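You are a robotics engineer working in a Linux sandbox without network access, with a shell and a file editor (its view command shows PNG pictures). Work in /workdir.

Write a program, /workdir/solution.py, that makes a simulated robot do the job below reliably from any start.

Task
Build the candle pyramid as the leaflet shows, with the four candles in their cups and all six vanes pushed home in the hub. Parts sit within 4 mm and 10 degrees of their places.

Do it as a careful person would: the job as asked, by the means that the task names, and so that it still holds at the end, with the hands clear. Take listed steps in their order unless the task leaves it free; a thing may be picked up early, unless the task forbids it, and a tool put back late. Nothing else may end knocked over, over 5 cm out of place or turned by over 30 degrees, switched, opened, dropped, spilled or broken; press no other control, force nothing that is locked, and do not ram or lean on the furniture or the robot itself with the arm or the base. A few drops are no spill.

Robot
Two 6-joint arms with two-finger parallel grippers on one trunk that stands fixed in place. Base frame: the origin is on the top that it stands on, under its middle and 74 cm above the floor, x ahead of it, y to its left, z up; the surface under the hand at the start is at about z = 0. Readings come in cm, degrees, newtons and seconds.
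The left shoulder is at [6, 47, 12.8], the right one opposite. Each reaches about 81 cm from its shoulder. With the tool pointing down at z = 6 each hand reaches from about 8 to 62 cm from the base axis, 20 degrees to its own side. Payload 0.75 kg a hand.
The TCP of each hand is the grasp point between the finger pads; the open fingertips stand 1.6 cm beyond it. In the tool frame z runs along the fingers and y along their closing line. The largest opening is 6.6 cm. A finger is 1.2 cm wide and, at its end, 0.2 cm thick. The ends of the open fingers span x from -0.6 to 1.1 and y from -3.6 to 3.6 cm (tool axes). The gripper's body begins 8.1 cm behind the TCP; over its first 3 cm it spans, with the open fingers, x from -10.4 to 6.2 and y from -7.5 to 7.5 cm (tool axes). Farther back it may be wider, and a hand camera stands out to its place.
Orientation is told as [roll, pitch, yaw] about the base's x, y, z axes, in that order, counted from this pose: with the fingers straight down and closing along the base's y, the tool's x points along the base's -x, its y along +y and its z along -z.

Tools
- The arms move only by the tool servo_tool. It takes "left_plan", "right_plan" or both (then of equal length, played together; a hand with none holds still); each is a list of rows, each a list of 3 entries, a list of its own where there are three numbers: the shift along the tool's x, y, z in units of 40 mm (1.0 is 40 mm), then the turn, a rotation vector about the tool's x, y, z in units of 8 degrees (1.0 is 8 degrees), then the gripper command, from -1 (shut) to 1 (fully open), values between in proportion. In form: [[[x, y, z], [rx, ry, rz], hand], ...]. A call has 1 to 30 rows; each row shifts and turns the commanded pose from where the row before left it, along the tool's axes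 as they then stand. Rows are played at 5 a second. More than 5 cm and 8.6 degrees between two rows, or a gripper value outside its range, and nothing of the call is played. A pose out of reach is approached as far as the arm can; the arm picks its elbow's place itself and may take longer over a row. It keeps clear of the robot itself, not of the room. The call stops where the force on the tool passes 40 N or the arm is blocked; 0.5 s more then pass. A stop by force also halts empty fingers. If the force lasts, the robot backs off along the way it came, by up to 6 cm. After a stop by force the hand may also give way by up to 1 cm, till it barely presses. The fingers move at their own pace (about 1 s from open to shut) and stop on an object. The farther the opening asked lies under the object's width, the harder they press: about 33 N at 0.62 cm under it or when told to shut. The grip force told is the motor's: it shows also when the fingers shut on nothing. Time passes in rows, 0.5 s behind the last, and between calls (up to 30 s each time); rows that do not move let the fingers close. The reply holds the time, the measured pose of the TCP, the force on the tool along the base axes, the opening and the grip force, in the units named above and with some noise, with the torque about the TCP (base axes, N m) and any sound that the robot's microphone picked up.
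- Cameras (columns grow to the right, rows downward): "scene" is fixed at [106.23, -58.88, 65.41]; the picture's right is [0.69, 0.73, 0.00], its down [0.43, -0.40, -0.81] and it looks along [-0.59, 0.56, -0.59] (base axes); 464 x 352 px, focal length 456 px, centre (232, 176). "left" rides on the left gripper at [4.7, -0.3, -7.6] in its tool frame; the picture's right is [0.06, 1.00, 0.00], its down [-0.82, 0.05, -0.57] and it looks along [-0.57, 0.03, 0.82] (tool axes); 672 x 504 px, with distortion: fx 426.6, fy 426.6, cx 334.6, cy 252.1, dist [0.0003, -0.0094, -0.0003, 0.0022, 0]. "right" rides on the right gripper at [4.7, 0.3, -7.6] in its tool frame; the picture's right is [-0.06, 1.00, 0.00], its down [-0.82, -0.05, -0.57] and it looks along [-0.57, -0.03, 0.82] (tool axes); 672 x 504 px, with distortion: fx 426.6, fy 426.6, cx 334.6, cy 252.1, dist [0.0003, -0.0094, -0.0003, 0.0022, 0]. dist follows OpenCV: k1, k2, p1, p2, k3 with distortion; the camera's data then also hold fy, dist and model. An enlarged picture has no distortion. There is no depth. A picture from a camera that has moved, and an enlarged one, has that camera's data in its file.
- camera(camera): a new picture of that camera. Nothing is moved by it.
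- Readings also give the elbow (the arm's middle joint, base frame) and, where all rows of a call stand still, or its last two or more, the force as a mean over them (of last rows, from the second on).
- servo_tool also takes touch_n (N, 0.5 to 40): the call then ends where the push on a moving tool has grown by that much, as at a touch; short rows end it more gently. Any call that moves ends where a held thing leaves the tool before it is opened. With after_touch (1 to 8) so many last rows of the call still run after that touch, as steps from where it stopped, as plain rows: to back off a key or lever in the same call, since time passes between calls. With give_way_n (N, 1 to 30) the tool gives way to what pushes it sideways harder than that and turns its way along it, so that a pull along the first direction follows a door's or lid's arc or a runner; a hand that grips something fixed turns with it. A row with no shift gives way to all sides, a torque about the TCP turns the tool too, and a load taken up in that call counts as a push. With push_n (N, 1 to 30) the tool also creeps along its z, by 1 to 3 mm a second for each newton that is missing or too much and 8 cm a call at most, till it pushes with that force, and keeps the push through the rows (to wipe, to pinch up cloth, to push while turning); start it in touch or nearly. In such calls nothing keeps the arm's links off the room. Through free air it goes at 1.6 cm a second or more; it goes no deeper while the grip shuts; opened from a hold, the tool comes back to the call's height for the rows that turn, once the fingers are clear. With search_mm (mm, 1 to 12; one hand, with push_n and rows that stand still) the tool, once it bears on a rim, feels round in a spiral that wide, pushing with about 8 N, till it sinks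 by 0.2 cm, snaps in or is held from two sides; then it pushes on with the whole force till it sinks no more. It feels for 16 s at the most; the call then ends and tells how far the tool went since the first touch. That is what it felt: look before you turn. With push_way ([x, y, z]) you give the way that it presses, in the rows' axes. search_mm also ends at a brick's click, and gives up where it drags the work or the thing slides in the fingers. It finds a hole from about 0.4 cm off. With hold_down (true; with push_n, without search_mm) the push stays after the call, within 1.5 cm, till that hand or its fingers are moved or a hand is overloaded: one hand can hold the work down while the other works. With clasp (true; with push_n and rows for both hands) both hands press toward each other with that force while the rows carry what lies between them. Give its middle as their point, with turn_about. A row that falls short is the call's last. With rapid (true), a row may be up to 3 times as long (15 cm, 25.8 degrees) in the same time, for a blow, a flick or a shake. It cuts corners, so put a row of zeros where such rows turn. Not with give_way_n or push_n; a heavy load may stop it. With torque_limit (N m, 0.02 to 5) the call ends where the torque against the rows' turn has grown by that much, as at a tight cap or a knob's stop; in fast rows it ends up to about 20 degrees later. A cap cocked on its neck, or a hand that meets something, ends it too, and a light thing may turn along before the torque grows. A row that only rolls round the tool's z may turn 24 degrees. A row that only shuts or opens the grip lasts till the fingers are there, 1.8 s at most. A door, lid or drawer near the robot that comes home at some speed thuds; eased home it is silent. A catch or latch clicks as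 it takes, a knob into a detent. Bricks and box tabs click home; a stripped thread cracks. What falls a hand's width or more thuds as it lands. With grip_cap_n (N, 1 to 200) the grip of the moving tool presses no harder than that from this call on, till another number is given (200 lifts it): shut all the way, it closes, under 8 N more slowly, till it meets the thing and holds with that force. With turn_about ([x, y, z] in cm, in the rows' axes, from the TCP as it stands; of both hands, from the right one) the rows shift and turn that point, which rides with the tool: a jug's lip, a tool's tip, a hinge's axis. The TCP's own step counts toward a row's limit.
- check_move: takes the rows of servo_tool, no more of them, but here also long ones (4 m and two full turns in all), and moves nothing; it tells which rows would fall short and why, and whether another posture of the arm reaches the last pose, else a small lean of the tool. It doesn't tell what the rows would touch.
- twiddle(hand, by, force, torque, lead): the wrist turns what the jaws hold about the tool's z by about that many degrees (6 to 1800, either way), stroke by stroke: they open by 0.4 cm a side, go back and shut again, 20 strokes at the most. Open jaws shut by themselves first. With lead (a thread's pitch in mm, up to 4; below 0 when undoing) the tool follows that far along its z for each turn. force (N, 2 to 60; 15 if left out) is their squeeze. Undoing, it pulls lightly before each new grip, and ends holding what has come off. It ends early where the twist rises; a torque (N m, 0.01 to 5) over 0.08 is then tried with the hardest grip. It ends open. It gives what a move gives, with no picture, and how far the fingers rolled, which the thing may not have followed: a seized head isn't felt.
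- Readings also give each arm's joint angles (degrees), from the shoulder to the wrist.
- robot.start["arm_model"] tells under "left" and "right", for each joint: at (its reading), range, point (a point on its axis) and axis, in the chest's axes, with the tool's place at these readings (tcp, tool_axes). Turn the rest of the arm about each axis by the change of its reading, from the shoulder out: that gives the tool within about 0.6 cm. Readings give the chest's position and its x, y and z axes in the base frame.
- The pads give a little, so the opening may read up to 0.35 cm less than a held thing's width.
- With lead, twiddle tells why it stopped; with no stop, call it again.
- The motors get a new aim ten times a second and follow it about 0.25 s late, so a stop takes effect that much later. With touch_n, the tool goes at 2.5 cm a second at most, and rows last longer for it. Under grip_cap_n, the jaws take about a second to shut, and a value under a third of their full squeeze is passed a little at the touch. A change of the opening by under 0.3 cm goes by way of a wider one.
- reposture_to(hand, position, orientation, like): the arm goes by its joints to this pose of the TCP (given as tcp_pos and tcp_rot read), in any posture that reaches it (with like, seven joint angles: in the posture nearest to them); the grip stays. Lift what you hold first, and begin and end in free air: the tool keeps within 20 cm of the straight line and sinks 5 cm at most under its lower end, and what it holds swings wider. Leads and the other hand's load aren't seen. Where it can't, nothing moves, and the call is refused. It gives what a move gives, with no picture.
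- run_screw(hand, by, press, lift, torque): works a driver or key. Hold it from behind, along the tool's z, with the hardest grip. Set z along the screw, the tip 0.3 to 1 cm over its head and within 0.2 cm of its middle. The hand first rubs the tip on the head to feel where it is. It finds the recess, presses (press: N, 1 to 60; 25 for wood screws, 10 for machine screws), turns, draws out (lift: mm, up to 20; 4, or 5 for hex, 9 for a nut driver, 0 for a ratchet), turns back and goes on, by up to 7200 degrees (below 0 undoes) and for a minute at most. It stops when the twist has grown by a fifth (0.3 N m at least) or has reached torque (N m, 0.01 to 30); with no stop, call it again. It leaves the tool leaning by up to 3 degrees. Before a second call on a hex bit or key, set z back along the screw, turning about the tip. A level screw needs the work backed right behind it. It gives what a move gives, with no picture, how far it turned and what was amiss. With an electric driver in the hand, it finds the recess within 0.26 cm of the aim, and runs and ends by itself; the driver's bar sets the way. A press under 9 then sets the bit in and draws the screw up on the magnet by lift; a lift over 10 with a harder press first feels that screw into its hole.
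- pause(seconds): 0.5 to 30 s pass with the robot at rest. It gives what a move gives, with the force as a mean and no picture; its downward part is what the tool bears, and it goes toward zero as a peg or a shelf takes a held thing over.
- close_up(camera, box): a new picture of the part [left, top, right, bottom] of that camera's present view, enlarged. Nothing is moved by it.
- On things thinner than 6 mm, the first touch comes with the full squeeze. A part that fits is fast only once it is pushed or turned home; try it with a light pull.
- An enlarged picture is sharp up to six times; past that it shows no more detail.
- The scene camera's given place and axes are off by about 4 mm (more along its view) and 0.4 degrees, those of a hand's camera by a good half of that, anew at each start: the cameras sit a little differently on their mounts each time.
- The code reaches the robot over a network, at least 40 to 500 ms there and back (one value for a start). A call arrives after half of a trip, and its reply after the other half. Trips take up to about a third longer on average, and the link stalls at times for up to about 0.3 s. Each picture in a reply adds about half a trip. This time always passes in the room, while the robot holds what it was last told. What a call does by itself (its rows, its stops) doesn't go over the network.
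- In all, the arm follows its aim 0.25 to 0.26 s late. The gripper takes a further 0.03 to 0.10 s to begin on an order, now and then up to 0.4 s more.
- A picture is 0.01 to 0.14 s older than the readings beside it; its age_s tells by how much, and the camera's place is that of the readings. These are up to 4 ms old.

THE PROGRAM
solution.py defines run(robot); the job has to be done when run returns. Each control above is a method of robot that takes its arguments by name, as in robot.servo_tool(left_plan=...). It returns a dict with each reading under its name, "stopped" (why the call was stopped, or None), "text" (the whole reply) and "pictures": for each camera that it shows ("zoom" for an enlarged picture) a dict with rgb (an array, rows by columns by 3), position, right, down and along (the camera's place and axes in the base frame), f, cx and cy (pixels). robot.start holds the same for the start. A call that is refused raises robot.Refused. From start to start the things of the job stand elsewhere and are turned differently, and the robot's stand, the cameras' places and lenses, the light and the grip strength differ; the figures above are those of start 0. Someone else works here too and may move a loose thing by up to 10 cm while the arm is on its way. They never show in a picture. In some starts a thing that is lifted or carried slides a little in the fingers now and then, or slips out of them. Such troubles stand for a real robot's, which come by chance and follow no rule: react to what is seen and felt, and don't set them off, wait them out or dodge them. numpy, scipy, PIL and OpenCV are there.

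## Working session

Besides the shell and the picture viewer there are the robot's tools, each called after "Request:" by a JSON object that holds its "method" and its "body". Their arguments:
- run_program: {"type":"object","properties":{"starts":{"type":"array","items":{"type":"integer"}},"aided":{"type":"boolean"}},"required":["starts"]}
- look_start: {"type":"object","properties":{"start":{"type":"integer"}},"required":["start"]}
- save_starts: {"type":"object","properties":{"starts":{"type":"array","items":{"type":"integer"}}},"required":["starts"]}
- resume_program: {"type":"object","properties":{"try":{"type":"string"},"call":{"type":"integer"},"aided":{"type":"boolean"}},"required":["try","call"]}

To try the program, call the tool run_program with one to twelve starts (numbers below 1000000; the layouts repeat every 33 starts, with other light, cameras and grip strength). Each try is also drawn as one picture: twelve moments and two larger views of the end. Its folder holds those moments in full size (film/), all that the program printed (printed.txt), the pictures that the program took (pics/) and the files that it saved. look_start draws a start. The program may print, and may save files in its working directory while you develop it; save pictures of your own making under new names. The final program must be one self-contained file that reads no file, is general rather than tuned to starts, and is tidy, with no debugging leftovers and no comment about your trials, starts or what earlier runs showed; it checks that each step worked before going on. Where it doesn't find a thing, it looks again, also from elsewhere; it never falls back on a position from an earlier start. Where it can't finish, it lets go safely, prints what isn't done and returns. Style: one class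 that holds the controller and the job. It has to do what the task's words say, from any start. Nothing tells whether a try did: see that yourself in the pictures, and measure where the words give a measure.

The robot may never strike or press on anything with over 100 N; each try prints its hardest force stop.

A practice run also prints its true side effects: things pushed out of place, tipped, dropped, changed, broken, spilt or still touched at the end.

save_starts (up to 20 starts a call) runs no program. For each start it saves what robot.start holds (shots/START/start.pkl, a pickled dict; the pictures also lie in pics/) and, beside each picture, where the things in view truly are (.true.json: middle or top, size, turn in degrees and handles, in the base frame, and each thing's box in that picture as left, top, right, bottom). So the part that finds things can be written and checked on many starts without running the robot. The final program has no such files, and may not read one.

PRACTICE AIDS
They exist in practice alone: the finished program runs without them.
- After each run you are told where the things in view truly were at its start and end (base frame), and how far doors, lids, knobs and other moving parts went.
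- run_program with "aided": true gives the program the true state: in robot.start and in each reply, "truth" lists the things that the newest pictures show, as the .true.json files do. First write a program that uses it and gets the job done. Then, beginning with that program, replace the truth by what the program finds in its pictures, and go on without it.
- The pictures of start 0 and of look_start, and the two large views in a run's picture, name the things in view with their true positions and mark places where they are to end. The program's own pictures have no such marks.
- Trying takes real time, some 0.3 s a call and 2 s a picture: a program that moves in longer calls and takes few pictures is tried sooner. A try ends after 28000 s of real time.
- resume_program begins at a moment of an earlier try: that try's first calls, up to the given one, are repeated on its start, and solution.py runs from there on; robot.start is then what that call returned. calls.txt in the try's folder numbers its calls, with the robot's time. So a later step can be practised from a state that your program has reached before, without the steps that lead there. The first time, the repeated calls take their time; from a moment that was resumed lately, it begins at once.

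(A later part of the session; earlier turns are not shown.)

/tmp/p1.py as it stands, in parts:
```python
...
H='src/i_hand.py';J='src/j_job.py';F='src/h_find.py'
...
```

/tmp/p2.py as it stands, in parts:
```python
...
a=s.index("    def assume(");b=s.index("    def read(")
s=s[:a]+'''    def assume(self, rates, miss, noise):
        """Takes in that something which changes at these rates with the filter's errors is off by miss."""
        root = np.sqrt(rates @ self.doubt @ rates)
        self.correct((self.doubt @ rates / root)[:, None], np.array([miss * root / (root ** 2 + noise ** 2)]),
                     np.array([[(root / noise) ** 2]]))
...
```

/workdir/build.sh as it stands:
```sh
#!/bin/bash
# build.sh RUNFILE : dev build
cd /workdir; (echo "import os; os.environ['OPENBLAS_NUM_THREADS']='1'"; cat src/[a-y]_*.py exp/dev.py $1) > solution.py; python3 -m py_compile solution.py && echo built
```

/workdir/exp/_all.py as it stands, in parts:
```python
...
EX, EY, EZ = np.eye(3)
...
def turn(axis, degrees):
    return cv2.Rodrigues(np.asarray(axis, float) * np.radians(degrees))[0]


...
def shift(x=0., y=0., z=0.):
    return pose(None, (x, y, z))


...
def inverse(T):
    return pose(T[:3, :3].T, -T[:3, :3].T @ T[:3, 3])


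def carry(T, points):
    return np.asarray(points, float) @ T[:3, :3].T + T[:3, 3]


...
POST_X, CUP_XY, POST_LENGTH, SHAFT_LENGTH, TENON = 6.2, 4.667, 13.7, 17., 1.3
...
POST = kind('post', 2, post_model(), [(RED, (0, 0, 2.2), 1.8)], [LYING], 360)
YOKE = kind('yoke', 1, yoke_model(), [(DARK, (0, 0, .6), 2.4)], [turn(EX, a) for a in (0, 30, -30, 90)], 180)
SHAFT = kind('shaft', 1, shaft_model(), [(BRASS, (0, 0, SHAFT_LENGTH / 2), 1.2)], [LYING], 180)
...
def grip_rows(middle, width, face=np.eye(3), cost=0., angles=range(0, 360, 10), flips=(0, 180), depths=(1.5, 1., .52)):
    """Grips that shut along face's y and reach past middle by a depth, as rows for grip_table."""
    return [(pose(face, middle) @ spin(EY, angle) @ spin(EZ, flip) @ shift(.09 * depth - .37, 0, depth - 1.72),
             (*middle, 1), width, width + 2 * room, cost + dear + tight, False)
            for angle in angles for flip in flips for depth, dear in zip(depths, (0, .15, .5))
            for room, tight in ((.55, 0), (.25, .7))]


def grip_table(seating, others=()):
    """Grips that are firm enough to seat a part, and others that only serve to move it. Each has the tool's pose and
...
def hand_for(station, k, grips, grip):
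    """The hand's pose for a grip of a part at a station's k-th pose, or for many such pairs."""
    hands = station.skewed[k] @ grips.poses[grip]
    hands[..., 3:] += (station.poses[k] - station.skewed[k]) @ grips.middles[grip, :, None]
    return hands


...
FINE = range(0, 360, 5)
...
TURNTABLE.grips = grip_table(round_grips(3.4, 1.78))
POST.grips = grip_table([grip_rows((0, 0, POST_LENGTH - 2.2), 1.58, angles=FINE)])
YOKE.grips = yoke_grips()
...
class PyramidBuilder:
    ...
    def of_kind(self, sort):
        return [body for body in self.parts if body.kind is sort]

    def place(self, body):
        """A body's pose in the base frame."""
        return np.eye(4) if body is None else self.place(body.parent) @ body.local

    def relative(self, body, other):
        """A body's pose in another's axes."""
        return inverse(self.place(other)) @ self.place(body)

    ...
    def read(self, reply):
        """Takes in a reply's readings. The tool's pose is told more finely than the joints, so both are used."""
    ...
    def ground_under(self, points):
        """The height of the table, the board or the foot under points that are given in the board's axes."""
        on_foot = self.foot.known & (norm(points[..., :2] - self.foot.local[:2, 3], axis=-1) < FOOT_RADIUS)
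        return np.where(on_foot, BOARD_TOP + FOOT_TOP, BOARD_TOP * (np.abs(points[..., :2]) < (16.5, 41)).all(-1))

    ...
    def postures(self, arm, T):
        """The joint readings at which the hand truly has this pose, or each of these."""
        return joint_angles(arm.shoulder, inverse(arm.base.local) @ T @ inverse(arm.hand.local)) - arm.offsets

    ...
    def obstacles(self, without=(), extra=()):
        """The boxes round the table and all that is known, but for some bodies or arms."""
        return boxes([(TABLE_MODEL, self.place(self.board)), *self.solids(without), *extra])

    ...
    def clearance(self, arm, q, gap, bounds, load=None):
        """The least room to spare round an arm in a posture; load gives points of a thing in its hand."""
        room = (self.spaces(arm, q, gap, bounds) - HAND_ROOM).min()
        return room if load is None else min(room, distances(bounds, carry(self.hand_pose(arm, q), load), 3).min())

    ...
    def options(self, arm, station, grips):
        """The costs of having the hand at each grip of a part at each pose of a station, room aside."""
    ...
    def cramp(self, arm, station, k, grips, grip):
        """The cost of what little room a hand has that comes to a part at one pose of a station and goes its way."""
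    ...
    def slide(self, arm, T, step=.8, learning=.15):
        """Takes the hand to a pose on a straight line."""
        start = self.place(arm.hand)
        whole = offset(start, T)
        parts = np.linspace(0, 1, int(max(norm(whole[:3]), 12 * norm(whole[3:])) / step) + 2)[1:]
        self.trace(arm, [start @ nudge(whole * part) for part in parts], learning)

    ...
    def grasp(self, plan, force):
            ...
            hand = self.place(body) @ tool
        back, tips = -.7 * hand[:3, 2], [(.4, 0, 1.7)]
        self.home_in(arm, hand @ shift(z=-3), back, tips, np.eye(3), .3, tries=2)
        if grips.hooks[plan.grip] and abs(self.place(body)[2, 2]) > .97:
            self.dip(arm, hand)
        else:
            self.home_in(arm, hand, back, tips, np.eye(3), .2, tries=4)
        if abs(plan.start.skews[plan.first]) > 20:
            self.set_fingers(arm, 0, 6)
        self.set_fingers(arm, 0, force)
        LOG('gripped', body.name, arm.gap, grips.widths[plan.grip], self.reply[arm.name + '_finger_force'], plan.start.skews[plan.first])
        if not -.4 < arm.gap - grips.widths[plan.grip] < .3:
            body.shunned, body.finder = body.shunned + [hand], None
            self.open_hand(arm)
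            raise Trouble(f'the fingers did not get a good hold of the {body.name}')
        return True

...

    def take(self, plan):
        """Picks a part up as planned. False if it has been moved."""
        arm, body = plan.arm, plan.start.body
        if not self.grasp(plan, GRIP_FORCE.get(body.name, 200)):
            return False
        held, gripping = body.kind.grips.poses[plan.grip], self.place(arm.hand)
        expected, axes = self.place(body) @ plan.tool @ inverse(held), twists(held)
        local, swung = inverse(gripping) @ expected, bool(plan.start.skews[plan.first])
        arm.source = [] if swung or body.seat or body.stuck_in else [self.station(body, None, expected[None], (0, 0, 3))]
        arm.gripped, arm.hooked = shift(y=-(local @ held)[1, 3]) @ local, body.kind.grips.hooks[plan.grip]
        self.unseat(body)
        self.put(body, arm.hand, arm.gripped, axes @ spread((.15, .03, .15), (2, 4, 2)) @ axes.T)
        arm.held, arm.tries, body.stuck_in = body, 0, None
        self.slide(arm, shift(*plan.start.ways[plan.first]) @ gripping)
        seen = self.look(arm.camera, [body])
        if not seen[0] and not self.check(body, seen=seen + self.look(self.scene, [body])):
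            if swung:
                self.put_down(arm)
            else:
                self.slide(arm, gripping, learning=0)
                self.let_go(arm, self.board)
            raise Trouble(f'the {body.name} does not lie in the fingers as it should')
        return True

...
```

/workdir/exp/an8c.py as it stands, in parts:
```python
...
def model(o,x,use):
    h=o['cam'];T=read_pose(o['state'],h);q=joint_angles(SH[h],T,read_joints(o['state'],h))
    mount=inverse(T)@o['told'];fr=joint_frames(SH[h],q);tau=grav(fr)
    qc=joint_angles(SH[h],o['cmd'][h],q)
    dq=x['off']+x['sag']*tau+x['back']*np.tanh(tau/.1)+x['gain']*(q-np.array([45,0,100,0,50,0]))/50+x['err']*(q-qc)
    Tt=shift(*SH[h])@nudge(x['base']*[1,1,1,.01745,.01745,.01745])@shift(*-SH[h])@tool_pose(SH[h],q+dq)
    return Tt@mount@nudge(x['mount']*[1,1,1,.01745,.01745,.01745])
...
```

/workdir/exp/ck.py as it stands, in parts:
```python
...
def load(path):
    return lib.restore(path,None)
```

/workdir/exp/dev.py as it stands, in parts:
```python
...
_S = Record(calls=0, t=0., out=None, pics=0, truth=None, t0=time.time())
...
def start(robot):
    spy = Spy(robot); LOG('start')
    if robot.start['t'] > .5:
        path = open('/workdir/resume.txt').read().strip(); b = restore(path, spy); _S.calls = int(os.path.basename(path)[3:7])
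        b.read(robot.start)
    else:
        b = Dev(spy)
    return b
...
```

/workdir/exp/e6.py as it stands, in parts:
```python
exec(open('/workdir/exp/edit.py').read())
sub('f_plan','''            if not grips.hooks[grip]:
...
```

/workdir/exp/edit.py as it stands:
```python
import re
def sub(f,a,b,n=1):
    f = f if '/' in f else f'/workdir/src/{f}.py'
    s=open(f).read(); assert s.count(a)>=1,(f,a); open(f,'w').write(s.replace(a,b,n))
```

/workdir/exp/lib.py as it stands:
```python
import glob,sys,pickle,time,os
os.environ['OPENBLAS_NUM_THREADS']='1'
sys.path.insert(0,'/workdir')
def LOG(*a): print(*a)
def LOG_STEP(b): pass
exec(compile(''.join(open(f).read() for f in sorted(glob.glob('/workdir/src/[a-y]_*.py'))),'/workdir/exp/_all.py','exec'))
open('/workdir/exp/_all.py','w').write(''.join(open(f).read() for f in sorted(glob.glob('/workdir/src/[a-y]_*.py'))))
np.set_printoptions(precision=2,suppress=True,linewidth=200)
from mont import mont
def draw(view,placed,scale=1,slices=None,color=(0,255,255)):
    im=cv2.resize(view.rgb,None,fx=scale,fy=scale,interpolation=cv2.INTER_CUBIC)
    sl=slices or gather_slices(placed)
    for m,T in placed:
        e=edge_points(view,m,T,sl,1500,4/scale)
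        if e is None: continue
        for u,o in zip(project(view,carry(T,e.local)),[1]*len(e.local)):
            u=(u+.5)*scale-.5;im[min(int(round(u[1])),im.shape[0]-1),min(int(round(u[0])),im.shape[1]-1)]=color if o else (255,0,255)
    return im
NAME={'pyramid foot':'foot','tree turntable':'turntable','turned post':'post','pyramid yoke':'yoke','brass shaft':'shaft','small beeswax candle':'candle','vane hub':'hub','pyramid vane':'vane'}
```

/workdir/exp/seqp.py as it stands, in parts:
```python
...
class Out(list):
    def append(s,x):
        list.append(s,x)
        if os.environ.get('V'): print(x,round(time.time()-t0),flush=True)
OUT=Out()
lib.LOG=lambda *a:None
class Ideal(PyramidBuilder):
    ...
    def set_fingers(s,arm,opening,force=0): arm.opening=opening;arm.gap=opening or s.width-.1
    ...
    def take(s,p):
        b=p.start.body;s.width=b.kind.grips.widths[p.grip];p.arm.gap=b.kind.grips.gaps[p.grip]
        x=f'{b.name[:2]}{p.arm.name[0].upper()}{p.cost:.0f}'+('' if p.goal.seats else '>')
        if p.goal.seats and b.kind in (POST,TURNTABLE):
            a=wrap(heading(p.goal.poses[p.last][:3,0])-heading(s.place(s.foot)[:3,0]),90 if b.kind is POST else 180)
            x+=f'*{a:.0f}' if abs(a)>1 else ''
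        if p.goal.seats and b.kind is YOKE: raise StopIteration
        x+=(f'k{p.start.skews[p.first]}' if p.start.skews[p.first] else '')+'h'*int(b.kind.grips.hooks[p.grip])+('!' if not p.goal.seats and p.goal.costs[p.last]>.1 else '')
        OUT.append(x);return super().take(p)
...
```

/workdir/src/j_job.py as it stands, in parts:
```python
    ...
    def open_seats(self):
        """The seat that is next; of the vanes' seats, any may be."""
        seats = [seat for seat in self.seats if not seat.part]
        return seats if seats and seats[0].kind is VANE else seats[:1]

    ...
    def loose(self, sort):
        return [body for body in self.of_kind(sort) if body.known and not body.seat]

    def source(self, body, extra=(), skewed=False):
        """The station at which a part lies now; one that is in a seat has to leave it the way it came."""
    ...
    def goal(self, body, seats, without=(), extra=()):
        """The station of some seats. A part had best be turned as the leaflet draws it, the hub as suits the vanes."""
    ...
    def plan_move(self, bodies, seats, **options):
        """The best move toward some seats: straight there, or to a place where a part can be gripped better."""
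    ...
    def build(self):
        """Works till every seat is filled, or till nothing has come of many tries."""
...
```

```bash
cd /workdir; grep -vE "  look|doubt" runs/042_start276/log.txt | cut -c1-220 | head -60; grep -c STEP runs/042_start276/log.txt; grep STEP runs/042_start276/log.txt | tail -1
```

```text
[0 0s] start
[15 12s] shaft adopt False 0.75
[15 12s] candle adopt False 0.82
[15 12s] candle adopt False 0.78
[15 12s] turntable adopt True 0.86
[15 12s] hub adopt True 0.76
[16 12s] group (0.9, np.float64(1.4))
[18 25s] group (0.84, np.float64(1.1))
[19 25s] group (0.76, np.float64(1.3))
[21 32s] group (0.83, np.float64(0.7))
[21 32s] TRUTH foot d[ 0.46 -0.23 -0.01] | turntable d[ 0.42 -0.23  0.01] | post d[ 0.47 -0.22 -0.01] | post d[ 0.46 -0.29 -0.  ] | yoke d[ 0.44 -0.19 -0.03] | shaft d[-0.18 -0.78 -0.07] | candle d[ 0.43 -0.29 -0.  ] | c
[21 32s] STEP 0 cpu 10 real 67 MB 173
[21 32s] STEP 0 cpu 12 real 69 MB 173
[21 32s] prepare yoke None ('left', np.float64(7.5), 'left', np.float64(1.6))
[24 44s] moved [-0.03  0.03 -0.01] [ 0.24  0.13 -0.17]
[25 46s]   home_in [-0.02 -0.06 -0.06]
[26 48s]   home_in [-0.03  0.04 -0.09]
[28 52s] gripped yoke 0.0 2.4 2.5 33
[30 56s] TROUBLE the fingers did not get a good hold of the yoke
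[30 56s] STEP 0 cpu 17 real 106 MB 173
[48 77s] STEP 0 cpu 18 real 143 MB 173
[48 77s] prepare yoke None ('left', np.float64(15.3), 'left', np.float64(1.9))
[51 85s] moved [-0.07  0.07  0.12] [ 0.19  0.17 -0.12]
[52 87s]   home_in [0.03 0.13 0.06]
[53 89s]   home_in [0.02 0.04 0.05]
[54 93s] TEXT servo_tool None heard: thud
[55 93s] gripped yoke 0.0 2.4 0.0 33
[57 96s] TROUBLE the fingers did not get a good hold of the yoke
[57 96s] STEP 0 cpu 21 real 176 MB 173
[76 119s] LOST yoke [74.82  5.7   1.75]
[115 202s] STEP 0 cpu 49 real 327 MB 176
[115 202s] STEP 0 cpu 49 real 327 MB 176
[115 202s] prepare hub 3.03 None
[115 202s] STEP 0 cpu 50 real 328 MB 176
[115 202s] plan turntable right 4.3 direct
[118 209s] moved [-0.04  0.    0.01] [-0.02 -0.24  0.37]
[119 210s]   home_in [ 0.16 -0.02  0.07]
[120 213s]   home_in [0.05 0.01 0.12]
[121 214s] gripped turntable 1.69 1.78 29.8 0
[128 224s] TRUTH foot [53.6, 4.4, 2.9] t0 d[ 0.66 -0.1  -0.01] | turntable [53.6, 4.2, 7.5] t1 d[ 0.56 -0.08 -0.04] | 
[130 226s]   home_in [-0.08 -0.06 -0.  ]
[131 227s] peck turntable 1 [0.28 0.07] [1.3, -0.9, 1.7]
[134 227s] TRUTH foot [53.6, 4.4, 2.9] t0 d[ 0.67 -0.1   0.01] | turntable [53.6, 4.3, 5.6] t0 d[ 0.62 -0.07  0.08] | 
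[134 227s] seen [0.27 0.08]
[138 228s] TRUTH foot [53.6, 4.4, 2.9] t0 d[ 0.68 -0.11  0.03] | turntable [53.7, 4.4, 5.4] t0 d[ 0.59 -0.16  0.06] | 
[138 228s] in [0.03 0.04] [-5.7, -4.6, 2.9]
[143 232s] TRUTH turntable [53.7, 4.5, 5.4] t0 d[ 0.61 -0.16  0.03] | 
[143 232s] MISFIT tu0.2
[143 232s] STEP 1 cpu 51 real 370 MB 176
[143 232s] plan post right 6.51 direct
[147 242s] moved [ 0.02  0.04 -0.01] [ 0.6   0.11 -0.08]
[148 244s]   home_in [0.1  0.3  0.42]
[150 246s]   home_in [-0.19  0.05 -0.11]
[151 248s]   home_in [-0.08  0.03 -0.24]
[153 250s]   home_in [-0.    0.15  0.22]
[155 252s]   home_in [-0.1   0.07 -0.05]
[156 252s] gripped post 1.48 1.58 30.2 0
[166 269s] TRUTH foot [53.6, 4.4, 2.9] t0 d[ 0.72 -0.09  0.04] | post [53.7, 10.5, 12.7] t179 d[ 0.63 -0.12  0.03] | 
[168 271s]   home_in [ 0.07 -0.1   0.  ]
[169 272s] peck post 1.3 [0.23 0.07] [-9.1, -6.3, 2.1]
26
[576 1025s] STEP 3 cpu 314 real 1433 MB 176
```

```bash
cd /workdir; for f in runs/0[34]*/log.txt; do grep -HE -B3 "gripped [a-z]+ [0-9.-]+ [0-9.]+ [0-9.-]+ -?[1-9][0-9]*$" $f | grep -E "gripped|home_in" | sed 's/runs.//; s/.log.txt.//' | awk '/home_in/{h=$0; sub(/.*home_in/,"",h)} /gripped/{print $0, h}'; done; grep -n "SKEWS *=" src/*.py; ls runs/042_start276/ov | head -20; cat exp/ck.py; cat exp/reach.py | head -40
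```

```text
031_start34[28 85s] gripped yoke 1.1 1.2 31.1 -33  [ 0.06 -0.08  0.08]
031_start35[163 227s] gripped yoke 2.28 2.4 31.4 33  [-0.03  0.03  0.04]
031_start41[120 191s] gripped yoke 2.28 2.4 26.6 -18  [-0.04  0.05  0.03]
031_start53[120 182s] gripped yoke 2.31 2.4 22.9 -40  [0.06 0.05 0.12]
031_start59[127 193s] gripped yoke 2.31 2.4 32.8 10  [-0.09 -0.05  0.04]
031_start61[573 942s] gripped vane 1.26 1.4 33.0 -10  [ 0.06 -0.05  0.14]
031_start96[27 64s] gripped yoke 0.01 1.05 18.2 -18  [-0.04 -0.03 -0.11]
032_start42[173 254s] gripped yoke 2.3 2.4 21.5 -33  [ 0.04 -0.01 -0.07]
032_start44[130 188s] gripped yoke 2.27 2.4 32.9 18  [-0.14 -0.02 -0.01]
032_start45[29 68s] gripped yoke 2.33 2.4 25.6 33  [ 0.07  0.09 -0.11]
032_start96[33 72s] gripped yoke 0.03 1.05 15.4 -10  [0.2  0.04 0.5 ]
033_start47[174 273s] gripped yoke 2.28 2.4 30.9 26  [-0.14 -0.03  0.02]
033_start51[123 196s] gripped yoke 2.26 2.4 31.4 26  [-0.01 -0.01 -0.12]
033_start55[163 290s] gripped yoke 2.3 2.4 24.6 33  [-0.08  0.02 -0.15]
033_start56[28 80s] gripped yoke 2.34 2.4 26.0 -26  [ 0.11 -0.14 -0.04]
033_start62[124 183s] gripped yoke 2.29 2.4 33.1 10  [-0.03  0.13 -0.1 ]
033_start64[114 225s] gripped yoke 2.29 2.4 30.6 10  [-0.07  0.02 -0.03]
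033_start65[120 192s] gripped yoke 2.27 2.4 23.7 33  [ 0.05  0.05 -0.03]
033_start86[127 259s] gripped yoke 2.29 2.4 31.7 -33  [-0.06 -0.09  0.  ]
033_start92[157 233s] gripped yoke 2.29 2.4 32.6 10  [-0.04  0.09 -0.13]
033_start94[185 370s] gripped yoke 2.27 2.4 31.4 -33  [-0.07  0.15  0.06]
034_start119[136 264s] gripped yoke 2.32 2.4 20.3 -40  [ 0.04 -0.11 -0.01]
034_start127[190 423s] gripped post 1.47 1.58 29.5 -40  [-0.02  0.   -0.07]
034_start162[27 62s] gripped yoke 0.0 1.05 25.9 -10  [ 0.01 -0.02 -0.06]
034_start67[28 84s] gripped yoke 1.08 1.2 33.3 -26  [-0.15 -0.   -0.03]
034_start68[121 192s] gripped yoke 2.31 2.4 24.3 26  [-0.01  0.06 -0.02]
034_start73[122 182s] gripped yoke 2.27 2.4 27.4 -10  [ 0.06  0.12 -0.02]
034_start74[126 209s] gripped yoke 2.29 2.4 24.8 -18  [-0.07  0.01 -0.08]
034_start85[29 69s] gripped yoke 2.51 2.4 30.4 -33  [-0.05 -0.01  0.05]
034_start87[130 200s] gripped yoke 2.26 2.4 21.2 33  [ 0.    0.03 -0.03]
035_start118[28 95s] gripped yoke 2.53 2.4 23.1 -33  [ 0.01  0.03 -0.1 ]
035_start134[157 296s] gripped post 1.49 1.58 33.0 -40  [-0.04 -0.05  0.13]
035_start134[213 389s] gripped yoke 2.31 2.4 30.6 33  [-0.01  0.04 -0.1 ]
035_start160[188 415s] gripped yoke 2.26 2.4 33.5 -18  [ 0.11  0.04 -0.05]
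035_start75[138 249s] gripped yoke 2.29 2.4 31.1 -33  [-0.   -0.09 -0.09]
035_start78[27 79s] gripped yoke 2.31 2.4 20.7 33  [ 0.02  0.02 -0.04]
035_start80[127 240s] gripped yoke 2.29 2.4 25.7 18  [-0.14 -0.02 -0.08]
035_start98[128 224s] gripped yoke 2.34 2.4 19.7 33  [ 0.02  0.05 -0.03]
036_start133[29 87s] gripped yoke 1.08 1.2 33.3 -26  [ 0.12  0.12 -0.09]
036_start134[123 203s] gripped yoke 2.3 2.4 32.1 33  [ 0.04  0.02 -0.01]
036_start140[126 210s] gripped yoke 2.32 2.4 20.8 -18  [-0.09 -0.01 -0.17]
036_start152[171 368s] gripped yoke 0.92 1.05 21.8 -10  [-0.02 -0.13  0.14]
036_start158[118 205s] gripped yoke 2.33 2.4 31.1 10  [ 0.09  0.03 -0.02]
036_start195[27 75s] gripped yoke 0.02 1.05 18.9 -10  [-0.04  0.02  0.05]
036_start95[116 173s] gripped yoke 2.32 2.4 33.2 10  [ 0.04 -0.05  0.  ]
037_start106[118 191s] gripped yoke 2.29 2.4 30.5 -10  [-0.03 -0.04 -0.01]
037_start120[128 213s] gripped yoke 2.31 2.4 22.0 33  [0.11 0.03 0.14]
037_start128[120 146s] gripped yoke 2.31 2.4 32.9 10  [ 0.05  0.09 -0.1 ]
037_start228[27 48s] gripped yoke 0.0 1.05 20.2 -10  [-0.06 -0.07  0.01]
037_start77[148 221s] gripped yoke 2.32 2.4 20.2 18  [ 0.04  0.1  -0.  ]
037_start84[158 198s] gripped yoke 2.27 2.4 22.0 26  [-0.14 -0.07  0.11]
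037_start88[117 162s] gripped yoke 2.31 2.4 24.1 33  [ 0.1  -0.01  0.13]
039_start199[28 66s] gripped yoke 1.08 1.2 32.9 -33  [ 0.11 -0.06  0.09]
039_start217[160 242s] gripped yoke 2.49 2.4 31.0 -26  [-0.03 -0.04  0.05]
039_start221[27 55s] gripped yoke 2.3 2.4 32.9 18  [0.05 0.06 0.02]
039_start224[119 187s] gripped yoke 2.29 2.4 33.2 10  [ 0.11 -0.02 -0.1 ]
039_start229[162 203s] gripped yoke 2.31 2.4 33.2 10  [-0.16  0.09 -0.04]
039_start230[188 273s] gripped yoke 2.28 2.4 31.4 33  [-0.04  0.1  -0.02]
039_start261[27 50s] gripped yoke 0.03 1.05 26.1 -18  [-0.03  0.08 -0.02]
040_start294[26 49s] gripped yoke 0.0 1.05 23.5 -10  [-0.13 -0.11 -0.02]
042_start232[28 61s] gripped yoke 1.11 1.2 20.6 -33  [ 0.   -0.18 -0.02]
042_start265[29 62s] gripped yoke 1.1 1.2 21.9 -33  [-0.1  -0.13 -0.11]
042_start276[28 52s] gripped yoke 0.0 2.4 2.5 33  [-0.03  0.04 -0.09]
042_start276[55 93s] gripped yoke 0.0 2.4 0.0 33  [0.02 0.04 0.05]
042_start298[29 66s] gripped yoke 1.08 1.2 32.3 -33  [-0.1  -0.15 -0.04]
src/d_state.py:10:SKEWS = [0] + [sign * angle for angle in (10, 18, 26, 33, 40, 47) for sign in (-1, 1)]  # of the fingers to a part
0016_left.jpg
0018_left.jpg
0019_right.jpg
0021_right.jpg
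0023_left.jpg
0024_scene.jpg
0046_scene.jpg
0048_left.jpg
0050_left.jpg
0051_scene.jpg
0072_scene.jpg
0074_left.jpg
0076_right.jpg
0092_left.jpg
0095_right.jpg
0097_left.jpg
0099_right.jpg
0101_left.jpg
0103_right.jpg
0105_left.jpg
from lib import *
import lib,io
exec(open('/workdir/exp/dev.py').read().replace("def LOG(*a):","def _LOG(*a):"),lib.__dict__)
from lib import *
def load(path):
    return lib.restore(path,None)
from lib import *
from tr import truth
os.chdir('/workdir')
class R: pass
def setup(i):
    r=R();r.start=pickle.load(open(f'shots/{i}/start.pkl','rb'));b=PyramidBuilder(r);T=truth(i)
    by=[t for t in T if 'candle' in t['name']][0]['yaw']-90;by=wrap(by,180)
    S=np.array([t for t in T if 'shaft' in t['name']][0]['centre'])
    b.board.local=shift(S[0],S[1])@spin(EZ,by)@shift(4.15,27.1);B=inverse(b.board.local)
    x,y,a=pickle.load(open('/workdir/exp/stands.pkl','rb'))[i];b.stand.local=shift(x,y)@spin(EZ,a)
    for sort in KINDS:
        ps=[]
        if sort.name in STORES: ps=STORES[sort.name]
        else:
            for t in T:
                if NAME.get(t['name'])==sort.name:
                    c=np.array(t['centre'],float)
                    Rm=turn(EZ,t['yaw']+90) if sort is VANE else turn(EZ,t['yaw'])@turn(EX,t['tilt'])
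                    P=B@pose(Rm,c-Rm@sort.model.middle);low=carry(P,sort.model.corners);P[2,3]+=max(0,(1.4*(np.abs(low[:,:2])<(16.5,41)).all(1)-low[:,2]).max())
                    ps.append(P)
        for p,P in zip(b.missing(sort),ps): b.put(p,b.board,P,PLAY)
    return b

if __name__=='__main__':
  only=os.environ.get('K')
  for i in map(int,sys.argv[1:]):
    b=setup(i);F=b.parts[0];out=f'{i:2d} ';t0=time.time()
    seats=[(TURNTABLE,shift(z=2.6),2.5)]+[(POST,shift(x,0,1.7),3) for x in(-POST_X,POST_X)]+[(YOKE,shift(z=14.1),3),(SHAFT,shift(z=1.7),15)]+[(CANDLE,shift(x,y,1.7),3) for x,y in CUPS]+[(HUB,shift(z=16.5),4)]
    used=[]
    for sort,seat,h in seats:
        body=[p for p in b.parts if p.kind is sort and p not in used][0];used.append(body)
        if not only or sort.name in only:
            t1=time.time()
            st=b.station(body,body,sort.alike,(0,0,3));go=b.station(body,F,seat@(sort.alike if sort in(YOKE,CANDLE) else spins(10)),(0,0,h),seat=True)
            p=b.plan_job(st,go)
            if not p: out+=f'[{sort.name} NONE] '
            else:
                out+=f'{sort.name[:2]}{p.arm.name[0].upper()}{p.cost:.0f}'+(f'>{p.then.arm.name[0].upper()}{p.then.cost:.0f}' if p.goal is not go else '')
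                if sort is YOKE: out+=f"(skew{np.degrees(norm(rotation_vector(inverse(sort.grips.poses[p.grip])@sort.grips.held[p.grip]))):.0f} x{carry(sort.grips.held[p.grip],(.3,0,.7))[0]:.0f} w{sort.grips.widths[p.grip]})"
                out+=(f'[{time.time()-t1:.0f}s]' if time.time()-t1>8 else '')+' '
```

```bash
cd /workdir; ls runs/042_start276/pics | sed -n 40,70p | tr '\n' ' '; ls runs/042_start276/ck* | head -5; ls runs/042_start298/ck* | tail -22 | head -8; python3 - <<'E'
import cv2, numpy as np, glob
fs=sorted(glob.glob('runs/042_start276/ov/*'))
fs=[f for f in fs if int(f.split('/')[-1][:4]) in (23,24,50,51)]
ims=[cv2.resize(cv2.imread(f),(600,450)) for f in fs]+[cv2.resize(cv2.imread(sorted(glob.glob('runs/042_start298/film/*'))[-1]),(600,450))]
while len(ims)%3: ims.append(ims[0]*0)
cv2.imwrite('m.png',np.vstack([np.hstack(ims[i:i+3]) for i in range(0,len(ims),3)])); print(fs)
E
```

```text
029_zoom.png 042_scene.json 042_scene.png 043_zoom.json 043_zoom.png 044_zoom.json 044_zoom.png 045_zoom.json 045_zoom.png 046_zoom.json 046_zoom.png 047_zoom.json 047_zoom.png 048_zoom.json 048_zoom.png 049_zoom.json 049_zoom.png 050_zoom.json 050_zoom.png 051_zoom.json 051_zoom.png 052_zoom.json 052_zoom.png 053_zoom.json 053_zoom.png 054_zoom.json 054_zoom.png 057_zoom.json 057_zoom.png 060_left.json 060_left.png runs/042_start276/ck_0021_0.pkl
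runs/042_start276/ck_0030_0.pkl
runs/042_start276/ck_0048_0.pkl
runs/042_start276/ck_0057_0.pkl
runs/042_start276/ck_0115_0.pkl
runs/042_start298/ck_0022_0.pkl
runs/042_start298/ck_0044_0.pkl
runs/042_start298/ck_0084_0.pkl
runs/042_start298/ck_0120_1.pkl
runs/042_start298/ck_0139_1.pkl
runs/042_start298/ck_0151_1.pkl
runs/042_start298/ck_0179_1.pkl
runs/042_start298/ck_0197_1.pkl
['runs/042_start276/ov/0023_left.jpg', 'runs/042_start276/ov/0024_scene.jpg', 'runs/042_start276/ov/0050_left.jpg', 'runs/042_start276/ov/0051_scene.jpg']
```

View /workdir/m.png

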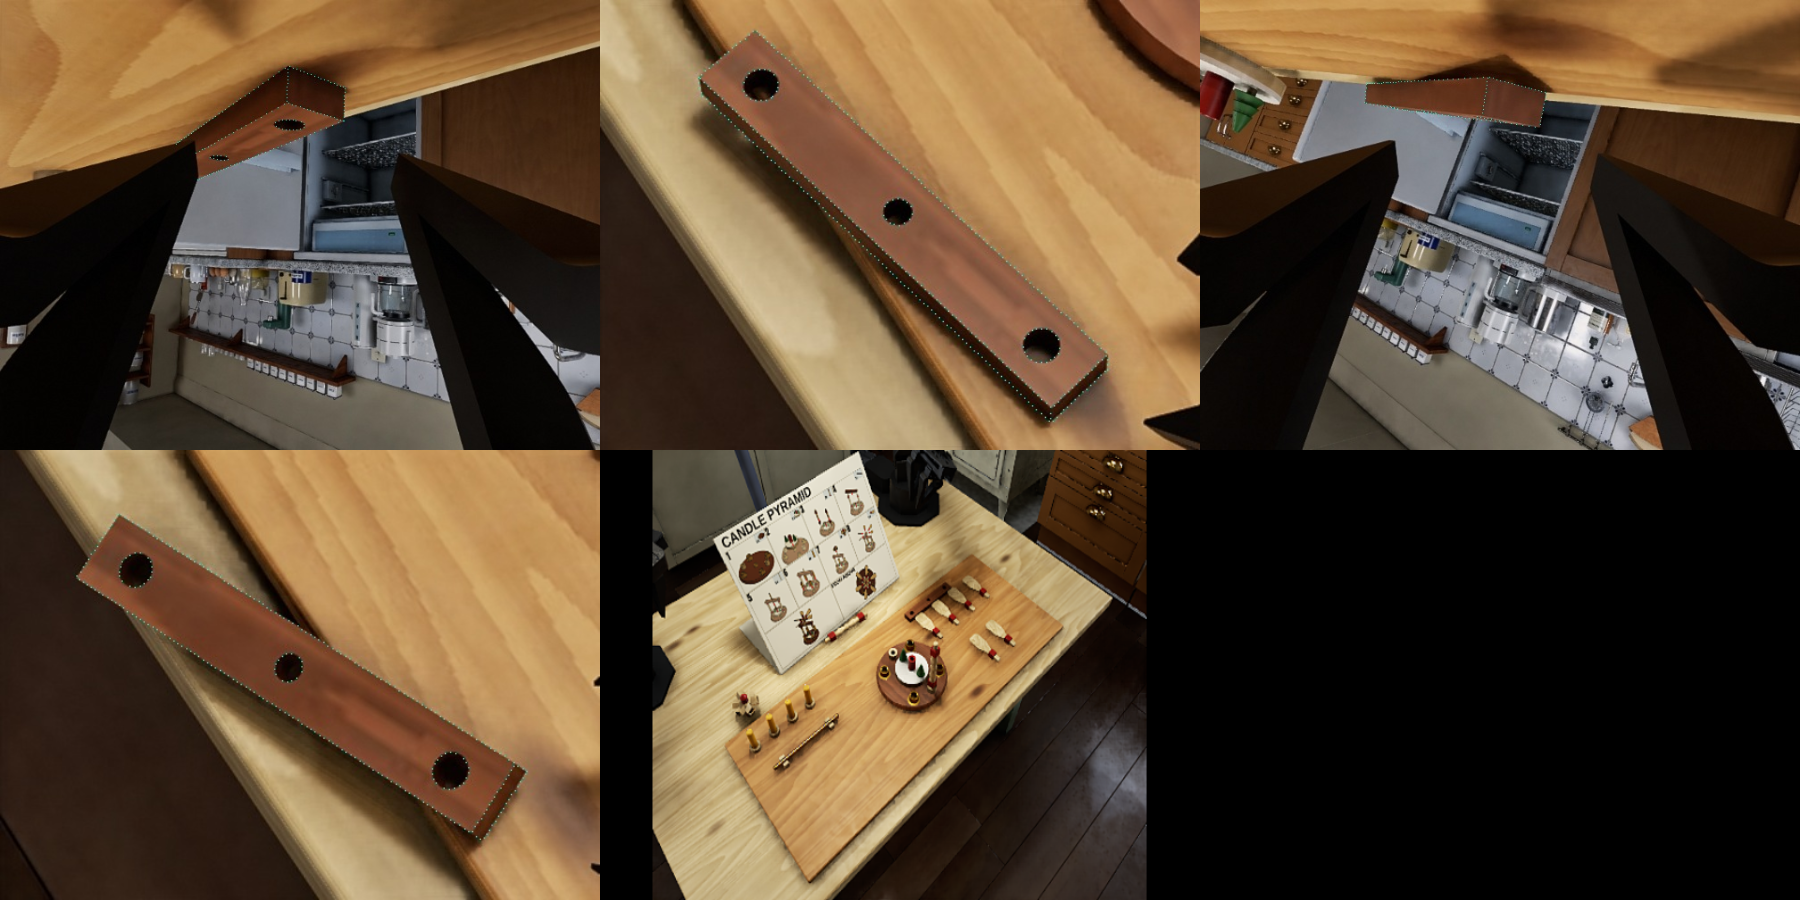

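```bash
cd /workdir; grep -n "def ground_under" -A8 src/*.py; cat > exp/t60.py <<'E'
from ck import *
b=load('/workdir/runs/042_start276/ck_0021_0.pkl');y=b.of_kind(YOKE)[0];g=YOKE.grips
st=b.source(y)
print('board', carry(b.relative(y,b.board),y.model.middle))
for arm in b.arms:
    o=b.options(arm,st,g);C=o.costs+g.costs
    for hook in (0,1):
        for sk in sorted(set(st.skews)):
            c=np.where((st.skews==sk)[:,None]&(g.hooks==hook)[None],C,np.inf);best=None
            for f in np.argsort(c,axis=None)[:40]:
                k,j=np.unravel_index(f,c.shape)
                if not np.isfinite(c[k,j]) or (best and c[k,j]>best[0]): break
                t=c[k,j]+b.cramp(arm,st,k,g,j)
                if np.isfinite(t) and (not best or t<best[0]): best=t,k,j
            if best:
                t,k,j=best;H=hand_for(st,k,g,j);print(arm.name,'hook',hook,'skew',sk,round(t,1),g.middles[j][:3],'pitch',round(np.degrees(np.arcsin(-H[2,2]))),b.postures(arm,H))
E
cat > exp/t61.py <<'E'
from ck import *
b=load(sorted(glob.glob('/workdir/runs/042_start298/ck_0247*'))[0]);p=b.loose(POST)[0]
print(b.place(p),b.relative(p,b.stand),b.place(b.stand))
old=POST.grips
for name,rows in [('old',[grip_rows((0,0,POST_LENGTH-2.2),1.58,angles=FINE)]),('shallow',[grip_rows((0,0,POST_LENGTH-2.2),1.58,angles=FINE,depths=(.25,0))])]+[(f'roll{r}',[grip_rows((0,0,POST_LENGTH-2.2),1.9,turn(EZ,a),depths=(.52,.2)) for a in (-r,r)]) for r in (10,20,30)]+[(f'mid{r}',[grip_rows((0,0,POST_LENGTH/2),1.7,turn(EZ,a),depths=(.52,.2)) for a in (-r,r)]) for r in (10,20,30)]:
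    g=grip_table(rows);st=b.source(p,skewed=True)
    for arm in b.arms:
        c=b.options(arm,st,g).costs+g.costs;best=None
        for f in np.argsort(c,axis=None)[:400]:
            k,j=np.unravel_index(f,c.shape)
            if not np.isfinite(c[k,j]) or (best and c[k,j]>best[0]): break
            t=c[k,j]+b.cramp(arm,st,k,g,j)
            if np.isfinite(t) and (not best or t<best[0]): best=t,k,j
        print(name,arm.name,np.isfinite(c).sum(),best and (best[0],st.skews[best[1]],hand_for(st,best[1],g,best[2])[:3,2]))
E
cd exp; (python3 t60.py > o1.txt 2>&1 & timeout 200 python3 t61.py > o2.txt 2>&1; wait); cat o1.txt o2.txt
```

```text
src/e_look.py:135:    def ground_under(self, points):
src/e_look.py-136-        """The height of the table, the board or the foot under points that are given in the board's axes."""
src/e_look.py-137-        on_foot = self.foot.known & (norm(points[..., :2] - self.foot.local[:2, 3], axis=-1) < FOOT_RADIUS)
src/e_look.py-138-        return np.where(on_foot, BOARD_TOP + FOOT_TOP, BOARD_TOP * (np.abs(points[..., :2]) < (16.5, 41)).all(-1))
src/e_look.py-139-
src/e_look.py-140-    def unexplained(self, view, camera, mark, region):
src/e_look.py-141-        """Lines of sight (board's axes) to patches in a mark's colour that no known thing accounts for."""
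src/e_look.py-142-        board = self.relative(self.board, camera)
src/e_look.py-143-        corners = carry(board, region)
board [14.89  2.58  1.97]
left hook 0 skew 26 7.8 [6.5 0.  0.6] pitch 40 [-20.81  62.81  36.63 -37.41  43.72  54.95]
left hook 0 skew 33 6.8 [6.5 0.  0.6] pitch 40 [-22.56  59.2   43.8  -32.73  35.85  46.89]
left hook 0 skew 40 7.5 [5.  0.  0.6] pitch 40 [-25.66  59.99  42.21 -20.28  32.1   29.66]
left hook 0 skew 47 8.7 [6.5 0.  0.6] pitch 40 [-26.46  56.04  50.04 -10.07  26.33  16.06]
left hook 1 skew -40 9.3 [6.2 0.  1.2] pitch 40 [-26.46  58.26  45.23  -4.36  28.54   8.73]
left hook 1 skew -33 10.3 [6.2 0.  1.2] pitch 40 [-28.39  58.03  45.68  10.76  28.8  -10.52]
[[ 0.01 -1.    0.05 28.71]
 [-0.    0.05  1.   -4.52]
 [-1.   -0.01 -0.    0.8 ]
 [ 0.    0.    0.    1.  ]] [[ 0.01 -0.99  0.11  0.44]
 [-0.    0.11  0.99 -7.5 ]
 [-1.   -0.01 -0.    0.73]
 [ 0.    0.    0.    1.  ]] [[ 1.   -0.06 -0.   27.8 ]
 [ 0.06  1.    0.    2.93]
 [ 0.   -0.    1.    0.07]
 [ 0.    0.    0.    1.  ]]
old left 496 None
old right 260 None
shallow left 1184 None
shallow right 732 None
roll10 left 1624 (np.float64(2.032645718088888), np.int64(0), array([-0.16, -0.17, -0.97]))
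roll10 right 948 None
roll20 left 1816 (np.float64(1.4682613657679258), np.int64(0), array([-0.33,  0.01, -0.94]))
roll20 right 1212 None
roll30 left 1584 None
roll30 right 1044 None
mid10 left 1576 None
mid10 right 1176 None
mid20 left 1880 None
mid20 right 1192 None
mid30 left 1504 None
mid30 right 944 None
```

```bash
cd /workdir; diff -r src src_v9; cmp solution.py solution_v9_final.py; grep -n "def arm_solids" -A14 src/*.py | cut -c1-170; grep -n "def solids" -A10 src/*.py | cut -c1-170; grep -n "def put\b\|def put(" -A10 src/*.py | cut -c1-170; sed -n 245,249p runs/042_start298/calls.txt | cut -c1-140
```

```text
diff -r src/j_job.py src_v9/j_job.py
46c46
<             *[self.seat(POST, T, [(TENON, foot)], spins(5)) for T in far_first(sockets)],
---
>             *[self.seat(POST, T, [(TENON, foot)], spins(10)) for T in far_first(sockets)],
81c81
<             costs = np.interp(off, (0, 5, 10, 45), (0, 2, 6, 7))
---
>             costs = np.minimum(off, 15) / (5 if body.kind is POST else 10)
solution.py solution_v9_final.py differ: byte 1, line 1
src/d_state.py:157:    def arm_solids(self, arm):
src/d_state.py-158-        """The models and poses of an arm's links and gripper."""
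src/d_state.py-159-        frames = [arm.base.local @ T for T in joint_frames(arm.shoulder, arm.q + arm.offsets)]
src/d_state.py-160-        return [(UPPER_ARM_MODEL, frames[1]), (FOREARM_MODEL, frames[3]),
src/d_state.py-161-                (gripper_model(round(arm.gap, 1)), frames[6] @ arm.hand.local)]
src/d_state.py-162-
src/d_state.py-163-    def other(self, arm):
src/d_state.py-164-        return self.left if arm is self.right else self.right
src/d_state.py-165-
src/d_state.py-166-    def solids(self, without=()):
src/d_state.py-167-        """The models and poses of all that is known, but for some bodies or arms."""
src/d_state.py-168-        things = [body for body in [self.board, self.stand] + self.parts if body.known and body not in without]
src/d_state.py-169-        return ([(body.model, self.place(body)) for body in things]
src/d_state.py-170-                + [solid for arm in self.arms if arm not in without for solid in self.arm_solids(arm)])
src/d_state.py:166:    def solids(self, without=()):
src/d_state.py-167-        """The models and poses of all that is known, but for some bodies or arms."""
src/d_state.py-168-        things = [body for body in [self.board, self.stand] + self.parts if body.known and body not in without]
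src/d_state.py-169-        return ([(body.model, self.place(body)) for body in things]
src/d_state.py-170-                + [solid for arm in self.arms if arm not in without for solid in self.arm_solids(arm)])
src/d_state.py:99:    def put(self, body, parent, local, doubt):
src/d_state.py-100-        """Forgets what was known of a body, and takes it to be here."""
src/d_state.py-101-        body.parent, body.local, body.known = parent, local, True
src/d_state.py-102-        self.doubt[body.columns] = self.doubt[:, body.columns] = 0
src/d_state.py-103-        self.doubt[body.columns, body.columns] = doubt
src/d_state.py-104-
src/d_state.py-105-    def attach(self, body, parent):
src/d_state.py-106-        """From now on a body moves with this parent."""
src/d_state.py-107-        change = np.eye(len(self.doubt))
src/d_state.py-108-        change[body.columns] = self.relative_rates(body, parent)
src/d_state.py-109-        self.doubt = change @ self.doubt @ change.T
245 423.0 s close_up
246 427.2 s servo_tool
247 427.6 s close_up
248 437.6 s servo_tool
249 437.9 s camera
```

```bash
cd /workdir; python3 - <<'E'
exec(open('/workdir/exp/edit.py').read())
sub('i_hand', """            self.set_fingers(arm, 0, 6)
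""", """            self.draw_in(arm, body, hand, hand @ inverse(grips.poses[plan.grip]))
            self.set_fingers(arm, 0, 6)
""")
sub('i_hand', """    def take(self, plan):
""", """    def draw_in(self, arm, body, hand, swung):
        \"\"\"Where shutting the fingers would swing a part over the board's edge, they first draw its end inward.\"\"\"
        middle, bounds = self.middle(body), self.obstacles([body, *self.arms])
        way = (middle - carry(swung, body.model.middle)) * (1, 1, 0)
        before, after = self.ground_under(carry(inverse(self.place(self.board)), [middle, middle - 1.3 * way]))
        moves = np.array([shift(*share * way) for share in (0, .4, .7, 1)])
        rooms = np.array([self.clearance(arm, q, arm.gap, bounds) for q in self.postures(arm, moves @ hand)])
        count = np.cumprod(rooms[1:] > min(rooms[0], 0) - .05).sum()
        LOG('draw in', before, after, way, rooms, count)
        if before and not after and count:
            self.slide(arm, moves[count] @ hand, .4)
            body.local = inverse(self.place(body.parent)) @ moves[count] @ self.place(body)

    def take(self, plan):
""")
sub('a_parts', "POST.grips = grip_table([grip_rows((0, 0, POST_LENGTH - 2.2), 1.58, angles=FINE)])",
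"""POST.grips = grip_table([grip_rows((0, 0, POST_LENGTH - 2.2), 1.58, angles=FINE)],
                        [grip_rows((0, 0, POST_LENGTH - 2.2), 1.75, turn(EZ, roll), 6, depths=(.52, .2)) for roll in (-12, 12)])""")
s=open('exp/seqp.py').read()
s=s.replace("lib.LOG=lambda *a:None","lib.LOG=lambda *a:a[0]=='draw in' and OUT.append(str(a))").replace("if p.goal.seats and b.kind is YOKE: raise StopIteration","if b.kind is SHAFT: raise StopIteration")
open('exp/seqp.py','w').write(s)
open('exp/t61.py','w').write('''from ck import *
b=load(sorted(glob.glob('/workdir/runs/042_start298/ck_0247*'))[0]);p=b.loose(POST);t=time.time()
pl=b.plan_move(p,b.open_seats());print(pl.cost,pl.arm.name,hand_for(pl.start,pl.first,POST.grips,pl.grip),pl.goal.poses[pl.last],time.time()-t)
''')
E
cd exp; (timeout 150 python3 seqp.py 12 19 23 > pA.out 2>&1 & (timeout 60 python3 t61.py;  timeout 90 python3 seqp.py 20 2 9 22) > pB.out 2>&1; wait); cat pA.out pB.out
```

```text
12 yoL7>k33 ('draw in', np.float64(1.4), np.float64(0.0), array([-2.52, -1.31,  0.  ]), array([0.35, 0.35, 0.35, 0.35]), np.int64(3)) tuR2 poR4*-5 poR2 yoL2 17s 127MB
19 yoR7>k-33 ('draw in', np.float64(1.4), np.float64(0.0), array([-3.56,  0.99,  0.  ]), array([ 0.35,  0.35,  0.18, -0.31]), np.int64(2)) tuR1 poR2 poR2 yoL2 20s 131MB
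23 yoR5>h tuR1 poR2 poR2 yoR0 27s 151MB
plan post left 7.479092022776604 relay
7.479092022776604 left [[ 0.01  0.98 -0.2  29.53]
 [ 0.98 -0.05 -0.17  6.87]
 [-0.17 -0.19 -0.97  2.29]
 [ 0.    0.    0.    1.  ]] [[ -0.     1.     0.    37.28]
 [ -0.    -0.     1.   -10.66]
 [  1.     0.     0.     2.21]
 [  0.     0.     0.     1.  ]] 6.519007444381714
20 foot+8 0.0 tuR1 poR2 poR2 yoR8k-40 ('draw in', np.float64(1.4), np.float64(1.4), array([-1.28,  0.49,  0.  ]), array([ 0.35,  0.16, -0.19, -0.52]), np.int64(1)) 36s 144MB
2 tuR3 poR3 poR2 yoL7k33 ('draw in', np.float64(1.4), np.float64(1.4), array([-1.09, -0.32,  0.  ]), array([ 0.35,  0.35,  0.1 , -0.18]), np.int64(2)) 11s 144MB
9 tuR0 poR2 poR2 yoR7k-33 ('draw in', np.float64(1.4), np.float64(1.4), array([-1.1 ,  0.28,  0.  ]), array([0.35, 0.35, 0.35, 0.35]), np.int64(3)) 10s 144MB
22 tuR2 poR2 poR2 yoL6k33 ('draw in', np.float64(1.4), np.float64(1.4), array([-1.13, -0.13,  0.  ]), array([0.39, 0.39, 0.39, 0.39]), np.int64(3)) 12s 157MB
```

```bash
cd /workdir; cat > exp/run4.py <<'E'
SKIP = ()
class Done(BaseException): pass
_old_step = LOG_STEP
def LOG_STEP(b):
    _old_step(b)
    if (all(p.seat for p in b.of_kind(POST)) if _S.resumed else YOKE in b.prepared or b.of_kind(YOKE)[0].relays or not b.of_kind(YOKE)[0].known): raise Done()
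def run(robot):
    _S.resumed = robot.start['t'] > .5
    b = start(robot)
    try:
        b.build()
    except Done:
        print('step done')
    except Exception:
        LOG('CRASH', ' // '.join(l.strip() for l in traceback.format_exc().split('\n') if '~~' not in l and '^^' not in l)[-900:]); print('CRASH'); return
E
ls /workdir/runs/042_start298/ck_0228* > resume.txt; cat resume.txt; ./build.sh exp/run4.py
```

```text
/workdir/runs/042_start298/ck_0228_2.pkl
built
```

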